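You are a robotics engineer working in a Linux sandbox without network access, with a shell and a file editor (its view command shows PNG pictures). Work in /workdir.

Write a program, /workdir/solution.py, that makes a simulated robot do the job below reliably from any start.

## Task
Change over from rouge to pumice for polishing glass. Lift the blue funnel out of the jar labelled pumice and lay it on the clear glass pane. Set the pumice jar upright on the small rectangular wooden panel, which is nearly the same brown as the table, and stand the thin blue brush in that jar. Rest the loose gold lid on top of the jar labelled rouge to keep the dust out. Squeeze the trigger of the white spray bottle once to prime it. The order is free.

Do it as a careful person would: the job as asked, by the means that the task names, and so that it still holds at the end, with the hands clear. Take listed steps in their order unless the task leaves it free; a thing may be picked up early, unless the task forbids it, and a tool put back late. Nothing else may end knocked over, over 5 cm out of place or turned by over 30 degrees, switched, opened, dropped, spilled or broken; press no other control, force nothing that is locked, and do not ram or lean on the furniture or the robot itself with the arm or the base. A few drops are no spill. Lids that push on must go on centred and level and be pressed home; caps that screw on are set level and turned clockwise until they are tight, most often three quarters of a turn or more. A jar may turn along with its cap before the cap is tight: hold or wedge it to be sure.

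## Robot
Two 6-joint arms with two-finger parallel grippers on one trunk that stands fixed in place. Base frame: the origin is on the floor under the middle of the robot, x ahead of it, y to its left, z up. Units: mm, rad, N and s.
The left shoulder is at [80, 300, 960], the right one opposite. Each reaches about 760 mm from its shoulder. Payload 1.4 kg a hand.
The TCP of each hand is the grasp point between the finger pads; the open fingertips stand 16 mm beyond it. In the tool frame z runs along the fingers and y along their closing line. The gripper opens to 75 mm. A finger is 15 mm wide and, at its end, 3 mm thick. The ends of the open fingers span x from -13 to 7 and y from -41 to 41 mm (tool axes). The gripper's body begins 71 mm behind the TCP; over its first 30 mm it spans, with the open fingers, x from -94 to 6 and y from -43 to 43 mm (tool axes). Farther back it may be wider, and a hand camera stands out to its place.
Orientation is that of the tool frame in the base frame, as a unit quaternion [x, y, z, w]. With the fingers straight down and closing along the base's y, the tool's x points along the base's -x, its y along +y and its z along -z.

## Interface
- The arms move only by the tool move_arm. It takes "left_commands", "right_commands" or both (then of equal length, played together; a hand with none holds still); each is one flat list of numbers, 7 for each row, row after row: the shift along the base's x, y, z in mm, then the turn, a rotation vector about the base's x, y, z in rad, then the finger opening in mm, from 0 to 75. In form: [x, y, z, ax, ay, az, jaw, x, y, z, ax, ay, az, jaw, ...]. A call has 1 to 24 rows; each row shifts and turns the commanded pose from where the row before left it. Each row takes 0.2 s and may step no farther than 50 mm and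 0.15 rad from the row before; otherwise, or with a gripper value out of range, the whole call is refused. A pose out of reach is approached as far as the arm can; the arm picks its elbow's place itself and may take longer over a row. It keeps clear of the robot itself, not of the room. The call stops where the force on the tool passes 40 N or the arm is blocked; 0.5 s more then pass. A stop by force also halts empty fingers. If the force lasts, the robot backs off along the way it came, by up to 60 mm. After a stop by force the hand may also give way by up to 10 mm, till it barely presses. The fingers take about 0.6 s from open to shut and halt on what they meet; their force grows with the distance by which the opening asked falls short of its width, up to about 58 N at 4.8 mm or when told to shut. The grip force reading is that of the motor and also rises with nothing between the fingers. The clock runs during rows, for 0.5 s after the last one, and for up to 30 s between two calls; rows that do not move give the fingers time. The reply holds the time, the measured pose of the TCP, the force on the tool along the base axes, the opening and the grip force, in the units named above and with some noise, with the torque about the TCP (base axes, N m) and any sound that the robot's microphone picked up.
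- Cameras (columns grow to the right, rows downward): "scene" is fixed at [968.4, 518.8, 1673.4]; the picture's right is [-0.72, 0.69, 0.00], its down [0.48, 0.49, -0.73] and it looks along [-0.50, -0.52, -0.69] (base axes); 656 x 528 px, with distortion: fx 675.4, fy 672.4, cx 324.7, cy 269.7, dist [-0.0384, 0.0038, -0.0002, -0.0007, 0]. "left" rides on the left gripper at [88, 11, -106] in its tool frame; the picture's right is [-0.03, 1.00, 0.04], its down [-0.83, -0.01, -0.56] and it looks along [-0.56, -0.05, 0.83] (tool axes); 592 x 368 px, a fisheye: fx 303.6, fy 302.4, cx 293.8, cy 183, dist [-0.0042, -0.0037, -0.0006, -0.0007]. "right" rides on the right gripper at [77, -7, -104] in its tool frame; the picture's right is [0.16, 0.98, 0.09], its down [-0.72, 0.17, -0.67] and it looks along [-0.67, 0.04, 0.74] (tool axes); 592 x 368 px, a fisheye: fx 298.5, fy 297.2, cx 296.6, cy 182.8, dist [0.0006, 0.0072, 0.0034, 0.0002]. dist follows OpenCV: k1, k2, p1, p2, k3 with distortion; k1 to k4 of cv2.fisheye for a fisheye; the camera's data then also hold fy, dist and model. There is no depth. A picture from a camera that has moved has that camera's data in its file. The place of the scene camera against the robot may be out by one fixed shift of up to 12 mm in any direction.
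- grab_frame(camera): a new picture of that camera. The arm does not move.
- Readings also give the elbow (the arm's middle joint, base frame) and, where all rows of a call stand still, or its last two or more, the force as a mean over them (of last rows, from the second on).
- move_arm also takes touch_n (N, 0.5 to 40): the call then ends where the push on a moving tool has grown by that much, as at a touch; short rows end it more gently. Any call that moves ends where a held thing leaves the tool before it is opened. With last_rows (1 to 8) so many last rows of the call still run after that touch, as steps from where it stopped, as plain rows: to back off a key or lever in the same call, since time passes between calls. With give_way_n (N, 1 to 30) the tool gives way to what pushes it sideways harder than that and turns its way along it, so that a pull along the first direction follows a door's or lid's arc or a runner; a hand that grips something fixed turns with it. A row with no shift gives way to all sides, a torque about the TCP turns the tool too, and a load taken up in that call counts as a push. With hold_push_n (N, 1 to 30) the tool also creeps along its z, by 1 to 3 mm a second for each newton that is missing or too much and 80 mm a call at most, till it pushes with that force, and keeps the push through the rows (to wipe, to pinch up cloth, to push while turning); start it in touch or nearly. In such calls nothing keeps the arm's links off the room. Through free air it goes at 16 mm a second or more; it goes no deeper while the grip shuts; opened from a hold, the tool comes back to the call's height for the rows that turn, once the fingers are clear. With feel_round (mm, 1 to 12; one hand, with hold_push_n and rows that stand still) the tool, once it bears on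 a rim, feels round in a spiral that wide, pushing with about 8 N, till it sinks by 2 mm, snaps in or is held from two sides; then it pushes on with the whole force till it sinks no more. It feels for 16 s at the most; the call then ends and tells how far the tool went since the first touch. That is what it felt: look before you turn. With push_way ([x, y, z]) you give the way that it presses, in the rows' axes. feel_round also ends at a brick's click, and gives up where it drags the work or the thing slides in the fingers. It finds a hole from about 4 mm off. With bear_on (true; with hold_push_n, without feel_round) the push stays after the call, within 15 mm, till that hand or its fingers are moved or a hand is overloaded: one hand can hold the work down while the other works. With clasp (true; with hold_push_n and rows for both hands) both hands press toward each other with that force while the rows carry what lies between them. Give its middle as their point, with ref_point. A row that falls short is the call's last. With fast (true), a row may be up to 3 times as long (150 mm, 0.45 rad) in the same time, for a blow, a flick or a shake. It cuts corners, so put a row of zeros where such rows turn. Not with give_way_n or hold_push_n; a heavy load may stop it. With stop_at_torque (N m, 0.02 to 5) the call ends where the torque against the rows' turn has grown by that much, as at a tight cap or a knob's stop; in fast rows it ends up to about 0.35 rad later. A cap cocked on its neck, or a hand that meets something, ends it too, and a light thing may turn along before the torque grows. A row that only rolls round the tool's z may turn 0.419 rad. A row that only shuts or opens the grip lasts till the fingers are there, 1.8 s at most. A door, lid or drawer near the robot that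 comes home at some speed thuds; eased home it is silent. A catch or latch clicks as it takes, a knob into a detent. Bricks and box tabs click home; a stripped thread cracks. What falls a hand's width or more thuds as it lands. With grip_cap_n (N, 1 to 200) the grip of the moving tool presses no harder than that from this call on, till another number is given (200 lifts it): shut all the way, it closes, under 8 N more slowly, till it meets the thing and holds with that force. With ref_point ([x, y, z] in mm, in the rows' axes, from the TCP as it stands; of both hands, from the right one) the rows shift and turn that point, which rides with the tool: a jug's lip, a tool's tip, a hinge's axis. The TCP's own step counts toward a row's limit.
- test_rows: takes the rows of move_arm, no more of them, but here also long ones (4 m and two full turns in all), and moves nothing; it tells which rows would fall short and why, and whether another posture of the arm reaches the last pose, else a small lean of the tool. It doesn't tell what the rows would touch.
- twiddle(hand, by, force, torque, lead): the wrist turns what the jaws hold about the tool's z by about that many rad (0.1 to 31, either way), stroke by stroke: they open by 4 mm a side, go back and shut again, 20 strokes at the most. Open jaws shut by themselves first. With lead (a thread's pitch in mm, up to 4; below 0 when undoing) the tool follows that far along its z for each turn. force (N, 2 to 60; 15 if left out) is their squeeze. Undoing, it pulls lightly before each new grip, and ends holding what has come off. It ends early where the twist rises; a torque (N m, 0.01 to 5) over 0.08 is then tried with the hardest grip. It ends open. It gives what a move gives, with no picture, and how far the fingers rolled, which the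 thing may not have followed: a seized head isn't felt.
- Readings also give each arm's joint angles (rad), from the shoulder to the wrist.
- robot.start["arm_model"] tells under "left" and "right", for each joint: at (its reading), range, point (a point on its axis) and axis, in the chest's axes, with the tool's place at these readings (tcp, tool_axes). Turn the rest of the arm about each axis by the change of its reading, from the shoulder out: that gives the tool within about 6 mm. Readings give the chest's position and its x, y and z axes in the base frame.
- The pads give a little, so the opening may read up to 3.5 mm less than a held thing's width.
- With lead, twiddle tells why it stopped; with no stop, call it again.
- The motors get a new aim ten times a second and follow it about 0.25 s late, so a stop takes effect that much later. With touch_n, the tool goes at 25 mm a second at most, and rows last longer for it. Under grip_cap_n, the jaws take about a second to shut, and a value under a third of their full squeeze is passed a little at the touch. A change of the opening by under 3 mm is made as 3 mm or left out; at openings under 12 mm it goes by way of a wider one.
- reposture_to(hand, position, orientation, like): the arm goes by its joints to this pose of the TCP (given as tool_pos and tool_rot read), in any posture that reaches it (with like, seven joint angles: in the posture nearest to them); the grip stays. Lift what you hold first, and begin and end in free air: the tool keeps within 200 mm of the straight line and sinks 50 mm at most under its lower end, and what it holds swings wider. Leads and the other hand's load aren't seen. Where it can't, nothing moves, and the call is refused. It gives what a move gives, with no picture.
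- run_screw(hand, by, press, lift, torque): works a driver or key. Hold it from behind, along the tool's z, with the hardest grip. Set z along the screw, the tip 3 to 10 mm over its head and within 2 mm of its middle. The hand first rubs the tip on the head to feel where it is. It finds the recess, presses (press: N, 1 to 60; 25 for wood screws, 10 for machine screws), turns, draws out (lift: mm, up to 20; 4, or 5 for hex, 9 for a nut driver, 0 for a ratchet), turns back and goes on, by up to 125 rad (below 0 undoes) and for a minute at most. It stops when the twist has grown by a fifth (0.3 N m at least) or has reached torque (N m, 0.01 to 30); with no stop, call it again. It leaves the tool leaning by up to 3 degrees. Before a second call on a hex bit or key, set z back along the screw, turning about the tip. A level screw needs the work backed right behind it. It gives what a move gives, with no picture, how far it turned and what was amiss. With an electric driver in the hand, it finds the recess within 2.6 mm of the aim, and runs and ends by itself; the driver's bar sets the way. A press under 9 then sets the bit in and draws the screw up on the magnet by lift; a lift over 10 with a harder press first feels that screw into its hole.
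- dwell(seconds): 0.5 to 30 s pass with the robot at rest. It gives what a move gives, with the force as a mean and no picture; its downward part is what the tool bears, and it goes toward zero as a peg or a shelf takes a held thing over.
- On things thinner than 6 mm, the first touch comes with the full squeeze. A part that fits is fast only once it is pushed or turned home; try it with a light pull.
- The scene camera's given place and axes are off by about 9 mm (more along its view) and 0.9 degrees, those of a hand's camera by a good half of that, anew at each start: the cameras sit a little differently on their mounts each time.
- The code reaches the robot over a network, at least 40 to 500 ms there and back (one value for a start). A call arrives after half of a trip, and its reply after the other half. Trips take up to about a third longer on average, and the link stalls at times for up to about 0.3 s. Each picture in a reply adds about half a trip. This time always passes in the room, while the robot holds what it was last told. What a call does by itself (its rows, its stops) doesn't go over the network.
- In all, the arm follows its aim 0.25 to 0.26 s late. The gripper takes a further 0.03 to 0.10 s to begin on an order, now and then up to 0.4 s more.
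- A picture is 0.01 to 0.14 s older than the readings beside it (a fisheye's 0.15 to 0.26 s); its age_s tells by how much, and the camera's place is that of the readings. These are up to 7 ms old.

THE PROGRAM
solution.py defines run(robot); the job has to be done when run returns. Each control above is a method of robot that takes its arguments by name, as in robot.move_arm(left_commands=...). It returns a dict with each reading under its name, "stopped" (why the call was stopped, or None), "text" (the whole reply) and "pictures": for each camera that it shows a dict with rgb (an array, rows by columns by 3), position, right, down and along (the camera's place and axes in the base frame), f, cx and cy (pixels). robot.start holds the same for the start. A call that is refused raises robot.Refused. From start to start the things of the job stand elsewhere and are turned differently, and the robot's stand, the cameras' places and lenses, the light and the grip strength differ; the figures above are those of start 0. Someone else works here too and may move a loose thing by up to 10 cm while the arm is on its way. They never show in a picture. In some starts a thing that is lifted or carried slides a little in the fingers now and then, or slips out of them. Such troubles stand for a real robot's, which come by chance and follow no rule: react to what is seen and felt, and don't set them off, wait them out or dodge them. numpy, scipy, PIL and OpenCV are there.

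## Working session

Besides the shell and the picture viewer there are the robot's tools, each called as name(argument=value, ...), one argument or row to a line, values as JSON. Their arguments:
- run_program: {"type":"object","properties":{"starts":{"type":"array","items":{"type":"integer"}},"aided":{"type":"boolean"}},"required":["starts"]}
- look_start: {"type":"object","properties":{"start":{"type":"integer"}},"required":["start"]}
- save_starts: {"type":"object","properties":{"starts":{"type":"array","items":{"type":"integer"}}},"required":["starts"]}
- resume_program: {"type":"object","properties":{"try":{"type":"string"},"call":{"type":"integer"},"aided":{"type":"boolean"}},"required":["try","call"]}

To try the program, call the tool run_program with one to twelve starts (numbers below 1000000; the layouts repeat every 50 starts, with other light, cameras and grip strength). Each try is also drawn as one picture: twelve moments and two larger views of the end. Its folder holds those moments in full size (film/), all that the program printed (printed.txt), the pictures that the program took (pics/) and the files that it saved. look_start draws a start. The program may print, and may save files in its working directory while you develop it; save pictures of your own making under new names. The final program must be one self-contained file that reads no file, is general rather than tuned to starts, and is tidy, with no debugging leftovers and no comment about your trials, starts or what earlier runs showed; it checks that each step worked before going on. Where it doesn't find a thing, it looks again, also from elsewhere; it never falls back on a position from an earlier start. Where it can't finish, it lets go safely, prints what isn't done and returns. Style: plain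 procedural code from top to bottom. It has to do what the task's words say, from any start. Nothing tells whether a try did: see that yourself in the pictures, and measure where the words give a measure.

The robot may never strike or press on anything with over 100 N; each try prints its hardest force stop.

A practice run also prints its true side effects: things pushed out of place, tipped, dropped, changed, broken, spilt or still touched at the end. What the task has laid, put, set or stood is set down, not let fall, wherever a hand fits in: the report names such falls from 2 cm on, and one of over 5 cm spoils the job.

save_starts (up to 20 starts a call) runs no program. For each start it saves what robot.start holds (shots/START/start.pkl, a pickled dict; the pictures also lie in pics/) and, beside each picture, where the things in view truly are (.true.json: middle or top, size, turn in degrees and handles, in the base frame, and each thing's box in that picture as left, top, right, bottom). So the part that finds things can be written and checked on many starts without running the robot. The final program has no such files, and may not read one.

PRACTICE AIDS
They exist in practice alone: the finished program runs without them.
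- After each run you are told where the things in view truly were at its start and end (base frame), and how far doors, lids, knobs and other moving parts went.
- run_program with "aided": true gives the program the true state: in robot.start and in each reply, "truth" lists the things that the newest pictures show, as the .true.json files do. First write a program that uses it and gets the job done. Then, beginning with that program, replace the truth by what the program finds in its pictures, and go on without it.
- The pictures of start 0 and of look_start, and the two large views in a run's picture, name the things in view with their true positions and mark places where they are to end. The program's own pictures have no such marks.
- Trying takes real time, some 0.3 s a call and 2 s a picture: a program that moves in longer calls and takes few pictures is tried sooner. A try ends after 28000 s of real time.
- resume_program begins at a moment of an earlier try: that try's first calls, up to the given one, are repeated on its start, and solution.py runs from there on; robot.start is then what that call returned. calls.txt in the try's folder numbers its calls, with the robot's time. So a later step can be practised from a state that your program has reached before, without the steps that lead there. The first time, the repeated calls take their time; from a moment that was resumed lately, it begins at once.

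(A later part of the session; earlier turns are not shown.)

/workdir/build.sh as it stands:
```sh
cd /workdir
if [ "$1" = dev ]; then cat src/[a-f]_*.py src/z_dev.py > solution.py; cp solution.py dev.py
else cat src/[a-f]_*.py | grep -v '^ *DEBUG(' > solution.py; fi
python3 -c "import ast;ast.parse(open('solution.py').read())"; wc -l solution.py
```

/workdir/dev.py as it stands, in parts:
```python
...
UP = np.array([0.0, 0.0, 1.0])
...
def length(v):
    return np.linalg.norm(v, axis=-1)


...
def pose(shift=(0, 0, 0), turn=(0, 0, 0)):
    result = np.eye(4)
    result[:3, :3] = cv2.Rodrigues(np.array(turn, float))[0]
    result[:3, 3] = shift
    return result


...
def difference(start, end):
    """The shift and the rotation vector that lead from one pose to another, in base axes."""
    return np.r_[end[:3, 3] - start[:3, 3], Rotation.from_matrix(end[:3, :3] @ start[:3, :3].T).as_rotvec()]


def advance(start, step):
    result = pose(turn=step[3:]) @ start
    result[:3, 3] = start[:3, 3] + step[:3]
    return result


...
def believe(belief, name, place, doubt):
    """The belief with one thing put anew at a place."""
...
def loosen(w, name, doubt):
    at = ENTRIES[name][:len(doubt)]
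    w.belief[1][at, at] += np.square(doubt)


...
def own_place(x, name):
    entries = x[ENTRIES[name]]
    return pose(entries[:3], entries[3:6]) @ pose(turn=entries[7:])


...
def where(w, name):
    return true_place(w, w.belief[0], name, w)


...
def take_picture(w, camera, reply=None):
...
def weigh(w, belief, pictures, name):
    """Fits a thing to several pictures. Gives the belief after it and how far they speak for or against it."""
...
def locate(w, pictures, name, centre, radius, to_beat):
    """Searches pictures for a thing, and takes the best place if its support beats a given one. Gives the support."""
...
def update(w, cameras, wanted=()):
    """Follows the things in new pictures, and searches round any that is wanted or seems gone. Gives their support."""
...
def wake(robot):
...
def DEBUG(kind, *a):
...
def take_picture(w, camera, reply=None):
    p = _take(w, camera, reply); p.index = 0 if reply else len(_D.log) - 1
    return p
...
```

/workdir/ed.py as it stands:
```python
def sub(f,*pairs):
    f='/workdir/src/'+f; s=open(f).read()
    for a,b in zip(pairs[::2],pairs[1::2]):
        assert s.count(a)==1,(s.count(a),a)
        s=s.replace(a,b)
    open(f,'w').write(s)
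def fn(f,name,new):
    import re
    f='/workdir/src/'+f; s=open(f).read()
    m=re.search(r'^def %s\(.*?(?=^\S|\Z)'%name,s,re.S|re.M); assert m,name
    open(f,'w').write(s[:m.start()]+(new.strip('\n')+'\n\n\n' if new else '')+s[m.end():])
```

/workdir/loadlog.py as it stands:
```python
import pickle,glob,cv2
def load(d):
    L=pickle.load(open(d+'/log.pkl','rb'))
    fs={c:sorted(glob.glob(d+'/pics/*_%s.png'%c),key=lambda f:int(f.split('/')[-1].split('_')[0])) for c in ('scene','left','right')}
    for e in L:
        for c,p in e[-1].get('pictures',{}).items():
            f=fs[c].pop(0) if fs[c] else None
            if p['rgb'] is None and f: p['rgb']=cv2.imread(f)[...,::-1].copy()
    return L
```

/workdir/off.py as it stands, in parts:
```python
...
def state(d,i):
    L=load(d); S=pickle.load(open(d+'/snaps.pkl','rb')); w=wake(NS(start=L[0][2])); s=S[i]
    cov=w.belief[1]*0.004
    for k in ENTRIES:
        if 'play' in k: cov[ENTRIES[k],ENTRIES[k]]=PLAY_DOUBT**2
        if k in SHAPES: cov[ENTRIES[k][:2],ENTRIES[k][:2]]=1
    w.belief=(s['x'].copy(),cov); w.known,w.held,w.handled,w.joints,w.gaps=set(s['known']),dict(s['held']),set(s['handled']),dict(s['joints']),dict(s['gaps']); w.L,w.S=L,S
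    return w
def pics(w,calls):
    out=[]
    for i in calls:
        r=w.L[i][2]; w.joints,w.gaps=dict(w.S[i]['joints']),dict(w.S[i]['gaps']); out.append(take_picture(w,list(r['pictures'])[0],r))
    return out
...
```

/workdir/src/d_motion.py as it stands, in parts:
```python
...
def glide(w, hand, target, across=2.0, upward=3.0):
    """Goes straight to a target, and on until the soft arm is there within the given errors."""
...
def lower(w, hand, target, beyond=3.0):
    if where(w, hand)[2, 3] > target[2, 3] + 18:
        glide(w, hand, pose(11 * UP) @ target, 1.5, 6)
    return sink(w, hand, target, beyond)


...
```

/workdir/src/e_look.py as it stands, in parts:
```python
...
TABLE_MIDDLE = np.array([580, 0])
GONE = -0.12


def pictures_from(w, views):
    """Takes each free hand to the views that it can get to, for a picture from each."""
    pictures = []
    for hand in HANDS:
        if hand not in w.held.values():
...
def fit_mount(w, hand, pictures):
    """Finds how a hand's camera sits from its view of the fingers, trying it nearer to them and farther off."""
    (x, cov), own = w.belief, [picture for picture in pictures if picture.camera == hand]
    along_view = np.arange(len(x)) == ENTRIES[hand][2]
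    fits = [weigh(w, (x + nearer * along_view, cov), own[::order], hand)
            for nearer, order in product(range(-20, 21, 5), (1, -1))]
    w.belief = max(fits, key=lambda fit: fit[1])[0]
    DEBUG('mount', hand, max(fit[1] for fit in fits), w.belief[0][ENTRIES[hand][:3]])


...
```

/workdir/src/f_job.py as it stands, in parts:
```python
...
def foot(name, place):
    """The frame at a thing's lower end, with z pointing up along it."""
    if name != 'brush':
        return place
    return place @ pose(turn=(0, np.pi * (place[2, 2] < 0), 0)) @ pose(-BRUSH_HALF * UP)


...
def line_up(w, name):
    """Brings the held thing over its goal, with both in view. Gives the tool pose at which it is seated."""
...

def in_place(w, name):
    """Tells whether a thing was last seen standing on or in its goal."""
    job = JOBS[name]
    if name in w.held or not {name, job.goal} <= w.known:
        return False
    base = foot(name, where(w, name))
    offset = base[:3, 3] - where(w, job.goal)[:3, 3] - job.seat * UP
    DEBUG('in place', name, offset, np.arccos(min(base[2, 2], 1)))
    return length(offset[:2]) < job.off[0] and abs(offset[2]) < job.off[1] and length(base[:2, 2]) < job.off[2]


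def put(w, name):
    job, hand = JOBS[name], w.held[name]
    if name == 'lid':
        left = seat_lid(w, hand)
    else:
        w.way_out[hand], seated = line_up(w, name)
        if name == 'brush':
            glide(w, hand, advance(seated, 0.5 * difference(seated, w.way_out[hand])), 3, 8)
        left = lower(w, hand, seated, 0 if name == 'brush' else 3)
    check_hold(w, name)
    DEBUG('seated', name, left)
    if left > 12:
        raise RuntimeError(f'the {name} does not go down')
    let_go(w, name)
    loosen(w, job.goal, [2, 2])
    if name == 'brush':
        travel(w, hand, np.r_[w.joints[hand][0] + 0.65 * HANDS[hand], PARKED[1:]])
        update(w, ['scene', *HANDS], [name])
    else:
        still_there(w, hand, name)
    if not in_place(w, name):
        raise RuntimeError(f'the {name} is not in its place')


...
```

View /workdir/v/a.png

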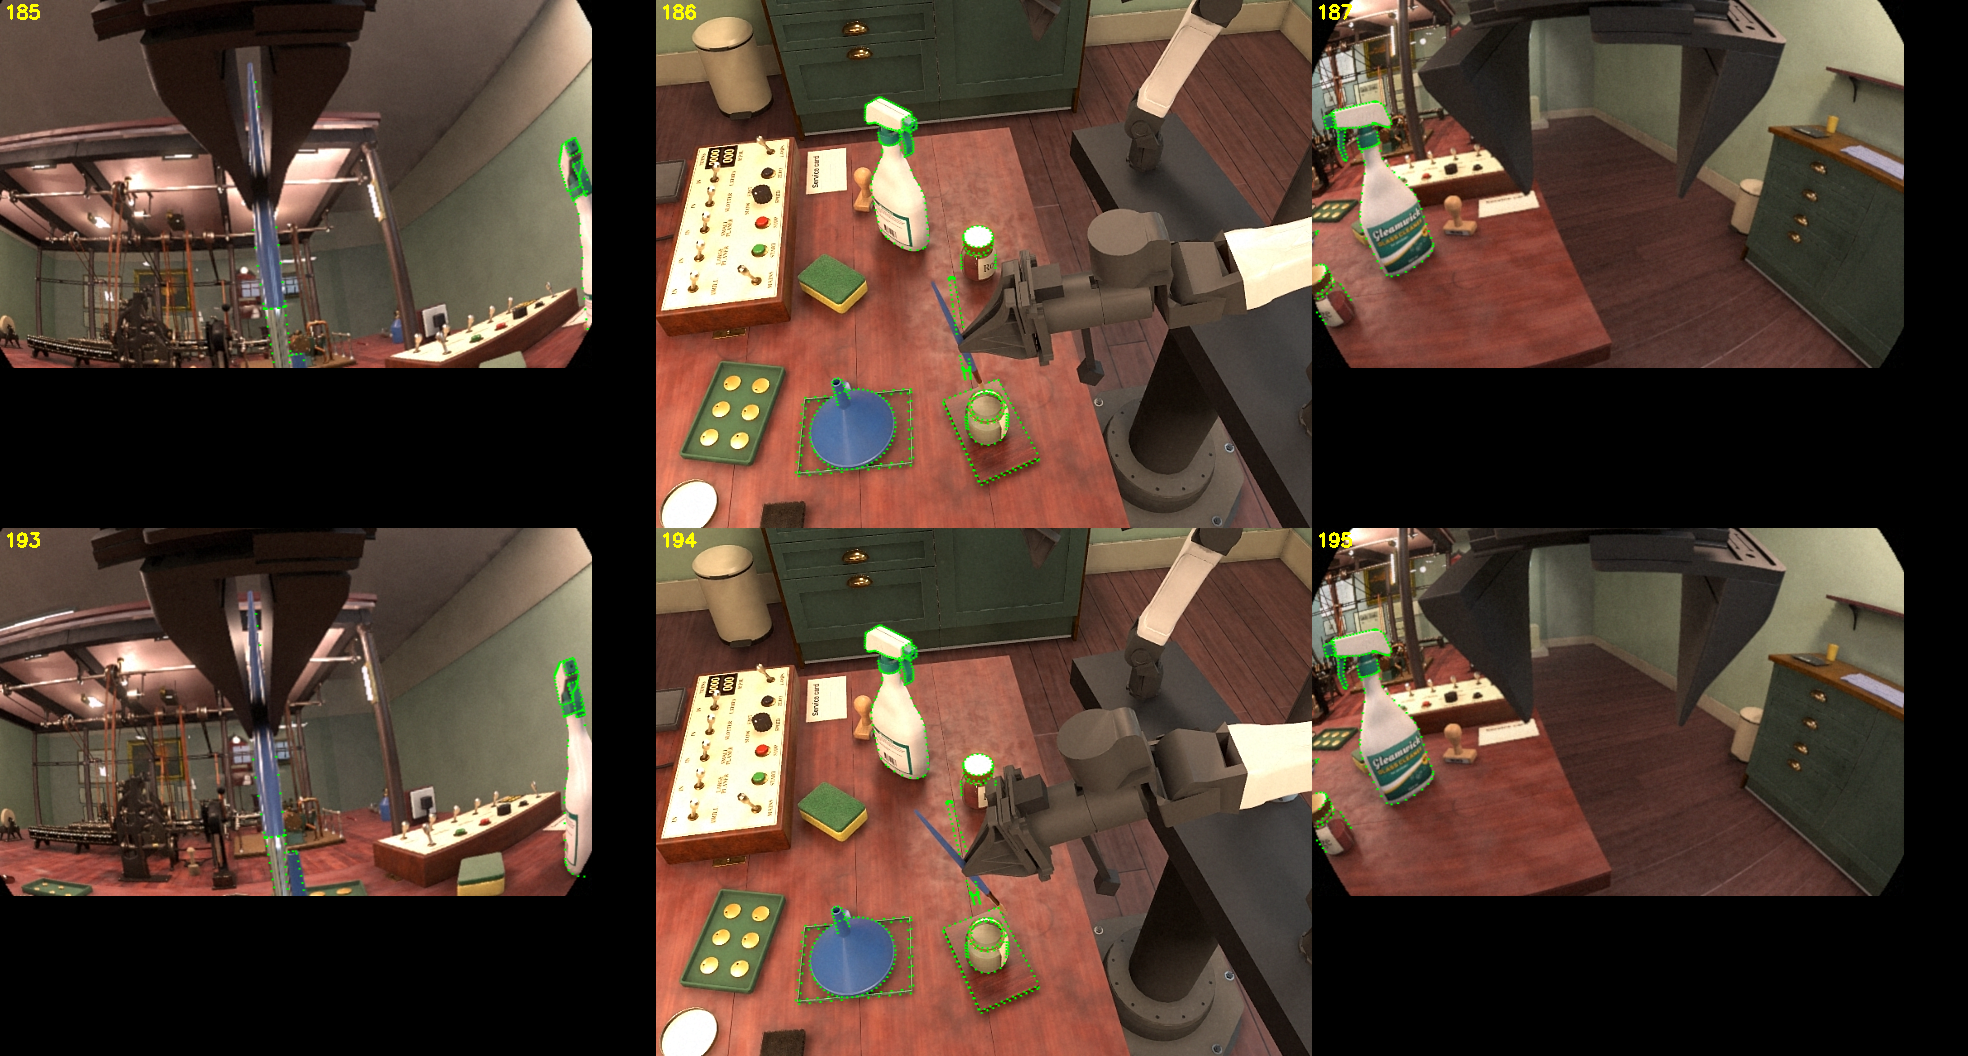

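```bash
cd /workdir && cat > ht.py <<'E'
# believed against true pose of held things at each scene picture
import sys,glob,pickle,numpy as np
from types import SimpleNamespace as NS
M={}; exec(open('dev.py').read(),M); M['DEBUG']=lambda *a:0
globals().update({k:v for k,v in M.items() if k[0]!='_'})
name=sys.argv[1]
for d in sorted(glob.glob('runs/01[789]_*')+glob.glob('runs/02*')):
    if len(sys.argv)>2 and not any(a in d for a in sys.argv[2:]): continue
    try: L=pickle.load(open(d+'/log.pkl','rb')); S=pickle.load(open(d+'/snaps.pkl','rb'))
    except Exception: continue
    w=wake(NS(start=L[0][2])); out=[]
    for i in sorted(S):
        s=S[i]
        if name in s['held'] and 'scene' in L[i][2]['pictures']:
            t={t['name']:t for t in L[i][2].get('truth',[])}.get(M['_TN'][name])
            if not t: continue
            w.belief=(s['x'],None); w.held=s['held']; w.joints=s['joints']; w.plays=s['plays']
            P=where(w,name); lean=np.degrees(np.arcsin(length(P[:2,2])))
            out.append('%d: %.0f/%.0f'%(i,lean,90-t['tilt'] if name=='brush' else t['tilt']))
    print(d[5:],'  '.join(out))
E
python3 ht.py brush; grep -h -o "saw BRUSH -\?[0-9.]* \[[^]]*\], PUMICE JAR 0.[1-9]" runs/01[789]*/dbg.txt runs/02*/dbg.txt | awk '{print $3}' | sort -n | tr '\n' ' '
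```

```text
017_start103 211: 11/10  215: 12/11
017_start110 177: 13/11
018_start100 188: 11/10
018_start101 182: 13/11  186: 11/10
018_start102 215: 13/11
018_start13 180: 13/11  184: 12/10
018_start15 494: 12/14  500: 11/13
018_start54 187: 13/12  191: 13/11
019_start20 179: 11/10  183: 12/11
019_start21 189: 13/11
019_start22 196: 12/14  200: 11/14
019_start23 191: 13/14
019_start24 173: 12/10  178: 11/9
019_start25 181: 11/9  186: 11/10
020_start105 171: 11/9
020_start106 254: 12/11  259: 11/9
020_start107 171: 13/11  175: 11/9
020_start23 468: 13/14
020_start26 394: 10/10  398: 11/11
020_start27 178: 11/10  182: 12/10
020_start28 
020_start29 184: 11/11  190: 7/11
021_start106 222: 11/9  226: 11/10
021_start15 185: 12/14  189: 11/12
021_start23 224: 13/13
021_start26 196: 10/9  200: 12/10
021_start28 209: 12/10
021_start78 232: 6/-3  238: 8/-4
022_start101 186: 4/11  190: 5/18  194: 8/23
022_start112 182: 11/9
022_start113 221: 12/11  226: 11/10
022_start119 167: 12/13  171: 12/13
022_start122 203: 13/13  207: 11/12
022_start127 199: 13/11
022_start128 207: 12/10  214: 11/9
022_start78 272: 12/10  278: 11/10
-0.12 -0.11 -0.10 0.00 0.06 0.10 0.11 0.13 0.14 0.14 0.14 0.14 0.16 0.16 0.17 0.17 0.17 0.17 0.18 0.18 0.18 0.18 0.19 0.19 0.20 0.20 0.22 0.22 0.22 0.22 0.23 0.23 0.23 0.23 0.24 0.24 0.26 0.27 0.27 0.27 0.28 0.28 0.28 0.29 0.29 0.30 0.30 0.31 0.31 0.31 0.34 0.34 0.35 0.36 0.36 0.37 0.37 
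```

```bash
cd /workdir && python3 ht.py funnel | cut -c1-70 > /tmp/a; python3 ht.py "pumice jar" | cut -d' ' -f2- > /tmp/b; paste /tmp/a /tmp/b | expand -t 64
```

```text
017_start103 107: 6/5                                           133: 2/2  137: 1/1  138: 1/1
017_start110 103: 1/1                                           135: 3/3  139: 0/1
018_start100 100: 1/0  105: 2/1  111: 3/2                       149: 3/3  153: 0/1
018_start101 107: 1/1  111: 1/1                                 140: 4/2  148: 1/1
018_start102 132: 1/1  136: 1/1                                 169: 3/2  173: 1/0
018_start13 99: 1/1                                             129: 5/3  133: 2/1
018_start15 424: 3/3                                            453: 3/3  457: 0/1
018_start54 117: 6/6                                            142: 2/2  147: 1/0
019_start20 114: 2/2                                            143: 2/2  147: 1/1
019_start21 103: 2/2  111: 0/1                                  151: 4/3
019_start22 128: 1/1                                            157: 0/2  161: 3/2
019_start23 118: 0/1  122: 0/1                                  148: 4/3
019_start24 99: 1/1  103: 1/1                                   131: 0/2  135: 0/2
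019_start25 105: 1/1                                            134: 2/2  143: 1/0
020_start105 102: 1/1                                           130: 2/1  135: 1/2
020_start106 176: 5/4  180: 1/1                                 207: 4/3  211: 0/1
020_start107 105: 1/1                                           132: 2/3
020_start23 393: 1/2  397: 0/1                                  425: 4/2  432: 2/2
020_start26 324: 1/2                                            351: 2/2  355: 2/1
020_start27 111: 3/3                                            143: 2/2  147: 0/1
020_start28 95: 2/1  99: 1/0                                    
020_start29 118: 2/1                                            148: 2/2  153: 0/0
021_start106 136: 2/1                                           176: 5/4  183: 1/2
021_start15 118: 1/1                                            145: 3/3  149: 1/0
021_start23 138: 1/1  142: 0/1                                  174: 4/3  178: 3/1
021_start26 126: 1/1                                            157: 4/2  161: 1/1
021_start28 98: 1/1  102: 1/1                                   163: 3/2  169: 0/1
021_start78 109: 1/1                                            179: 1/1  183: 0/1
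022_start101 109: 0/1  113: 0/1                                 146: 5/3  151: 2/3
022_start112 110: 4/4                                           142: 1/2  146: 1/2
022_start113 144: 1/1                                           178: 3/3  182: 0/1
022_start119 93: 2/2  100: 1/1                                  130: 1/1  134: 1/2
022_start122 138: 0/1                                           168: 3/2  172: 0/1
022_start127 134: 3/3                                           163: 1/2  167: 0/1
022_start128 96: 2/1                                            156: 4/3  161: 1/1
022_start78 160: 1/1                                            229: 1/0  233: 1/1
```

```bash
cd /workdir && python3 - <<'E'
from ed import *
fn('e_look.py','update','''def weigh_held(w, pictures, name):
    """Fits a thing that may have slid or swung between the fingers. A hand can't see how its own brush has swung."""
    from_aside = any(picture.camera != w.held[name] for picture in pictures)
    loosen(w, name, [2.5, 0.3, 2.5, 0.02, 0.08 * (from_aside or name != 'brush'), 0.02])
    belief, support = weigh(w, w.belief, pictures, name)
    if from_aside and support < 0.05:
        holds = [pose(8 * UP, (0, swing, 0)) @ pose(-8 * UP) @ own_place(w.belief[0], name) for swing in SWINGS]
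        swung = max((weigh(w, believe(w.belief, name, hold, [4, 1, 4, 0.02, 0.06, 0.02]), pictures, name)
                     for hold in holds), key=support_of)
        if support_of(swung) > max(support, 0) + 0.08:
            return swung
    return belief, support


def update(w, cameras, wanted=()):
    """Follows the things in new pictures, and searches round any that is wanted or seems gone. Gives their support."""
    pictures, supports = [take_picture(w, camera) for camera in cameras], {}
    for name in sorted(w.known, key=lambda name: (name in wanted, name in w.held, name)):
        if name in wanted:
            loosen(w, name, [1, 1])
        belief, support = weigh_held(w, pictures, name) if name in w.held else weigh(w, w.belief, pictures, name)
        elsewhere = name not in w.held and (name in wanted or support < GONE) and locate(
            w, pictures, name, where(w, name)[:2, 3], 110, max(support + 0.1 * len(pictures), 0.2))
        if not elsewhere and support > 0:
            w.belief = belief
        supports[name] = elsewhere or support
        DEBUG('update', name, support, elsewhere, wanted)
    DEBUG('updated', pictures)
    return supports
''')
sub('e_look.py',"GONE = -0.12\n","GONE = -0.12\nSWINGS = (-0.6, -0.45, -0.3, -0.15, 0.15, 0.3, 0.45, 0.6)\n\n\ndef support_of(fit):\n    return fit[1]\n")
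sub('e_look.py',"key=lambda fit: fit[1])[0]","key=support_of)[0]")
E
bash build.sh dev
cat > hs.py <<'E'
# weigh_held on logged side views, from the logged belief swung by some angles: believed/true lean
import glob
from off import *
name=sys.argv[1]
for d in sorted(glob.glob('runs/01[9]_*')+glob.glob('runs/02*')):
    if len(sys.argv)>2 and not any(a in d for a in sys.argv[2:]): continue
    L=pickle.load(open(d+'/log.pkl','rb')); S=pickle.load(open(d+'/snaps.pkl','rb'))
    ii=[i for i in sorted(S) if name in S[i]['held'] and 'scene' in L[i][2]['pictures'] and i+1 in S]
    if not ii: continue
    i=ii[-1]; w=state(d,i); P=pics(w,[i,i+1]); b0=w.belief; out=[]
    t={t['name']:t for t in L[i][2].get('truth',[])}.get(M['_TN'][name])
    for sw in (0,-0.5,-0.22,0.22,0.5):
        w.belief=believe(b0,name,pose(8*UP,(0,sw,0))@pose(-8*UP)@own_place(b0[0],name),[1,.5,1,.01,.02,.01])
        w.belief,s=weigh_held(w,P,name); out.append('%3.0f (%5.2f)'%(np.degrees(np.arcsin(length(where(w,name)[:2,2]))),s))
    print('%-13s'%d[5:],t and (90-t['tilt'] if name=='brush' else t['tilt']),'|',' '.join(out),flush=True)
E
time python3 hs.py brush
```

```text
1553 solution.py
019_start20   11 |  12 ( 0.26)  12 ( 0.27)  12 ( 0.27)  12 ( 0.27)  12 ( 0.27)
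019_start21   11 |  14 ( 0.22)  13 ( 0.22)  13 ( 0.20)  15 ( 0.22)  14 ( 0.22)
019_start22   14 |  11 ( 0.26)  11 ( 0.27)   9 ( 0.27)  14 ( 0.24)  26 ( 0.06)
019_start23   14 |  13 ( 0.19)  13 ( 0.19)  10 ( 0.12)  18 ( 0.12)  12 ( 0.19)
019_start24   9 |  11 ( 0.31)  11 ( 0.31)  11 ( 0.31)  11 ( 0.30)  11 ( 0.31)
019_start25   10 |  11 ( 0.30)  11 ( 0.30)  11 ( 0.30)  11 ( 0.31)  11 ( 0.30)
020_start105  9 |  11 ( 0.27)  11 ( 0.27)  11 ( 0.27)  11 ( 0.27)  11 ( 0.27)
020_start106  9 |  11 ( 0.34)  11 ( 0.34)  11 ( 0.34)  11 ( 0.34)  11 ( 0.34)
020_start107  9 |  11 ( 0.19)  11 ( 0.19)  11 ( 0.19)  11 ( 0.20)  11 ( 0.19)
020_start23   14 |  13 ( 0.19)  12 ( 0.19)  11 ( 0.13)  19 ( 0.10)  12 ( 0.19)
020_start26   11 |  12 ( 0.14)  11 ( 0.14)  11 ( 0.11)  11 ( 0.13)  11 ( 0.13)
020_start27   10 |  12 ( 0.14)  12 ( 0.14)  12 ( 0.14)  12 ( 0.14)  12 ( 0.14)
020_start29   11 |   7 ( 0.00)  22 ( 0.00)   6 ( 0.00)  16 ( 0.04)  36 (-0.08)
021_start106  10 |  11 ( 0.33)  11 ( 0.33)  11 ( 0.33)  11 ( 0.32)  11 ( 0.33)
021_start15   12 |  11 ( 0.37)  11 ( 0.37)  11 ( 0.36)  11 ( 0.37)  11 ( 0.37)
021_start23   13 |  13 ( 0.19)  12 ( 0.19)  10 ( 0.12)  18 ( 0.12)  12 ( 0.20)
021_start26   10 |  12 ( 0.15)  11 ( 0.15)  11 ( 0.14)  11 ( 0.15)  11 ( 0.15)
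021_start28   10 |  12 ( 0.23)  12 ( 0.23)  12 ( 0.23)  12 ( 0.23)  12 ( 0.23)
021_start78   -4 |   8 ( 0.16)   8 ( 0.17)   8 ( 0.17)   8 ( 0.16)   8 ( 0.16)
022_start101  23 |  25 ( 0.29)  21 (-0.11)  25 ( 0.29)  25 ( 0.28)  25 ( 0.28)
022_start112  9 |  12 ( 0.25)  12 ( 0.25)  12 ( 0.25)  12 ( 0.25)  12 ( 0.25)
022_start113  10 |  11 ( 0.20)  11 ( 0.22)  11 ( 0.22)  11 ( 0.23)  11 ( 0.22)
022_start119  13 |  12 ( 0.31)  12 ( 0.31)  12 ( 0.31)  13 ( 0.30)  12 ( 0.32)
022_start122  12 |  11 ( 0.17)  10 ( 0.17)  11 ( 0.17)  15 ( 0.10)  11 ( 0.18)
022_start127  11 |  13 ( 0.23)  13 ( 0.24)  13 ( 0.24)  13 ( 0.23)  13 ( 0.24)
022_start128  9 |  11 ( 0.18)  12 ( 0.18)  12 ( 0.18)  12 ( 0.18)  11 ( 0.18)
022_start78   10 |  11 ( 0.23)  11 ( 0.24)  11 ( 0.24)  12 ( 0.23)  11 ( 0.24)
real	0m42.611s
user	1m7.375s
sys	0m0.440s
```

```bash
cd /workdir && (python3 hs.py funnel 021 022 > /tmp/a & python3 hs.py "pumice jar" 020 021 022 > /tmp/b; wait; cat /tmp/a /tmp/b)
```

```text
021_start106  1 |   2 ( 0.71)   2 ( 0.68)   2 ( 0.65)   2 ( 0.67)   2 ( 0.69)
021_start15   1 |   1 ( 0.40)   1 ( 0.36)   1 ( 0.32)   1 ( 0.34)   1 ( 0.37)
021_start23   1 |   0 ( 0.26)   2 ( 0.24)   2 ( 0.23)   1 ( 0.23)   1 ( 0.25)
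021_start26   1 |   1 ( 0.42)   1 ( 0.39)   1 ( 0.37)   1 ( 0.38)   1 ( 0.40)
021_start28   1 |   1 ( 0.37)   1 ( 0.36)   1 ( 0.34)   1 ( 0.34)   1 ( 0.36)
021_start78   1 |   1 ( 0.54)   1 ( 0.51)   1 ( 0.49)   2 ( 0.47)   1 ( 0.50)
022_start101  1 |   0 ( 0.29)   1 ( 0.26)   2 ( 0.24)   2 ( 0.26)   1 ( 0.27)
022_start112  4 |   4 ( 0.35)   4 ( 0.32)   4 ( 0.28)   4 ( 0.29)   4 ( 0.32)
022_start113  1 |   1 ( 0.39)   1 ( 0.37)   1 ( 0.35)   1 ( 0.34)   1 ( 0.37)
022_start119  1 |   0 ( 0.38)   0 ( 0.35)   0 ( 0.32)   1 ( 0.30)   1 ( 0.33)
022_start122  1 |   0 ( 0.69)   0 ( 0.67)   0 ( 0.65)   1 ( 0.65)   1 ( 0.67)
022_start127  3 |   3 ( 0.41)   3 ( 0.38)   4 ( 0.35)   3 ( 0.36)   3 ( 0.39)
022_start128  1 |   2 ( 0.33)   2 ( 0.31)   2 ( 0.29)   2 ( 0.29)   2 ( 0.31)
022_start78   1 |   1 ( 0.54)   1 ( 0.52)   2 ( 0.48)   1 ( 0.48)   1 ( 0.51)
020_start105  2 |   1 ( 0.12)   2 ( 0.12)   7 ( 0.05)   2 ( 0.12)   1 ( 0.12)
020_start106  1 |   0 ( 0.12)   0 ( 0.12)   0 ( 0.12)   8 ( 0.07)   1 ( 0.12)
020_start107  3 |   3 ( 0.05)  27 (-0.04)  11 (-0.00)  10 ( 0.02)  31 (-0.02)
020_start23   2 |   2 ( 0.00)  31 ( 0.00)  15 ( 0.00)  10 ( 0.02)  27 (-0.01)
020_start26   1 |   1 ( 0.08)  26 (-0.02)  10 ( 0.03)  11 ( 0.04)  31 (-0.03)
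020_start27   1 |   1 ( 0.20)   0 ( 0.20)   2 ( 0.09)   3 ( 0.11)   1 ( 0.21)
020_start29   0 |   0 ( 0.19)   1 ( 0.19)   6 ( 0.10)   3 ( 0.11)   0 ( 0.20)
021_start106  2 |   1 ( 0.12)   1 ( 0.12)   0 ( 0.12)   7 ( 0.06)   1 ( 0.12)
021_start15   0 |   1 ( 0.12)   3 ( 0.11)   3 ( 0.11)   6 ( 0.06)   1 ( 0.11)
021_start23   1 |   3 ( 0.00)  26 ( 0.00)  10 ( 0.00)  16 ( 0.00)  32 (-0.03)
021_start26   1 |   1 ( 0.10)   2 ( 0.10)   5 ( 0.08)   8 ( 0.04)   2 ( 0.10)
021_start28   1 |   0 ( 0.14)   1 ( 0.15)   3 ( 0.10)   3 ( 0.09)   1 ( 0.15)
021_start78   1 |   0 ( 0.12)   3 ( 0.12)  10 ( 0.05)   8 ( 0.08)   2 ( 0.13)
022_start101  3 |   2 ( 0.14)   2 ( 0.13)   2 ( 0.13)   6 ( 0.08)   1 ( 0.13)
022_start112  2 |   1 ( 0.00)  28 ( 0.00)  12 ( 0.00)  13 ( 0.00)  29 ( 0.00)
022_start113  1 |   0 ( 0.12)   0 ( 0.12)   1 ( 0.12)   1 ( 0.12)   0 ( 0.12)
022_start119  2 |   1 ( 0.00)  30 ( 0.00)  14 ( 0.00)  11 ( 0.00)  27 ( 0.00)
022_start122  1 |   0 ( 0.09)   1 ( 0.09)   1 ( 0.09)   8 ( 0.07)   2 ( 0.09)
022_start127  1 |   0 ( 0.00)  32 ( 0.01)  12 (-0.05)   9 ( 0.05)  29 (-0.00)
022_start128  1 |   1 ( 0.23)   1 ( 0.23)   7 ( 0.09)   6 ( 0.11)   1 ( 0.22)
022_start78   1 |   1 ( 0.12)   1 ( 0.12)  10 ( 0.06)   9 ( 0.06)   2 ( 0.12)
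```

```bash
cd /workdir && python3 - <<'E'
from ed import *
sub('f_job.py',"""def in_place(w, name):""",'''def dip_brush(w, hand):
    """Leads the brush along its length into the jar, and looks whether it is inside. Gives the height that is left."""
    w.way_out[hand], seated = line_up(w, 'brush')
    glide(w, hand, advance(seated, 0.5 * difference(seated, w.way_out[hand])), 3, 8)
    left = lower(w, hand, seated, 0)
    update(w, ['scene'], ['pumice jar'])
    DEBUG('dipped', difference(where(w, 'pumice jar'), foot('brush', where(w, 'brush')))[:3])
    if length(difference(where(w, 'pumice jar'), foot('brush', where(w, 'brush')))[:2]) > 24:
        raise RuntimeError('the brush has missed the pumice jar')
    return left


def in_place(w, name):''')
sub('f_job.py',"""    else:
        w.way_out[hand], seated = line_up(w, name)
        if name == 'brush':
            glide(w, hand, advance(seated, 0.5 * difference(seated, w.way_out[hand])), 3, 8)
        left = lower(w, hand, seated, 0 if name == 'brush' else 3)
""","""    elif name == 'brush':
        left = dip_brush(w, hand)
    else:
        w.way_out[hand], seated = line_up(w, name)
        left = lower(w, hand, seated)
""")
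E
bash build.sh dev; sed -n '/^def put(/,/^def put_back/p' src/f_job.py; cat sm.sh
```

```text
1565 solution.py
def put(w, name):
    job, hand = JOBS[name], w.held[name]
    if name == 'lid':
        left = seat_lid(w, hand)
    elif name == 'brush':
        left = dip_brush(w, hand)
    else:
        w.way_out[hand], seated = line_up(w, name)
        left = lower(w, hand, seated)
    check_hold(w, name)
    DEBUG('seated', name, left)
    if left > 12:
        raise RuntimeError(f'the {name} does not go down')
    let_go(w, name)
    loosen(w, job.goal, [2, 2])
    if name == 'brush':
        travel(w, hand, np.r_[w.joints[hand][0] + 0.65 * HANDS[hand], PARKED[1:]])
        update(w, ['scene', *HANDS], [name])
    else:
        still_there(w, hand, name)
    if not in_place(w, name):
        raise RuntimeError(f'the {name} is not in its place')


def put_back(w, name, move=np.eye(4)):
# short summary of dev runs: bash sm.sh 013
for d in runs/$1_start*; do echo "== $d $(cat $d/printed.txt | tr '\n' ';' | cut -c1-300)"; sed 's/,\? play \[[^]]*\]//' $d/dbg.txt | grep -E "trouble|MOVED|short|Error|travel|found [a-z ]* 0(\.[0-8]| )" | cut -c1-150 | head -${2:-8}; grep -E "seated|shut bottle|end cpu" $d/dbg.txt | awk '{printf "%s %s; ", $3, $NF}'; echo "ease $(grep -c ease $d/dbg.txt)"; done
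```

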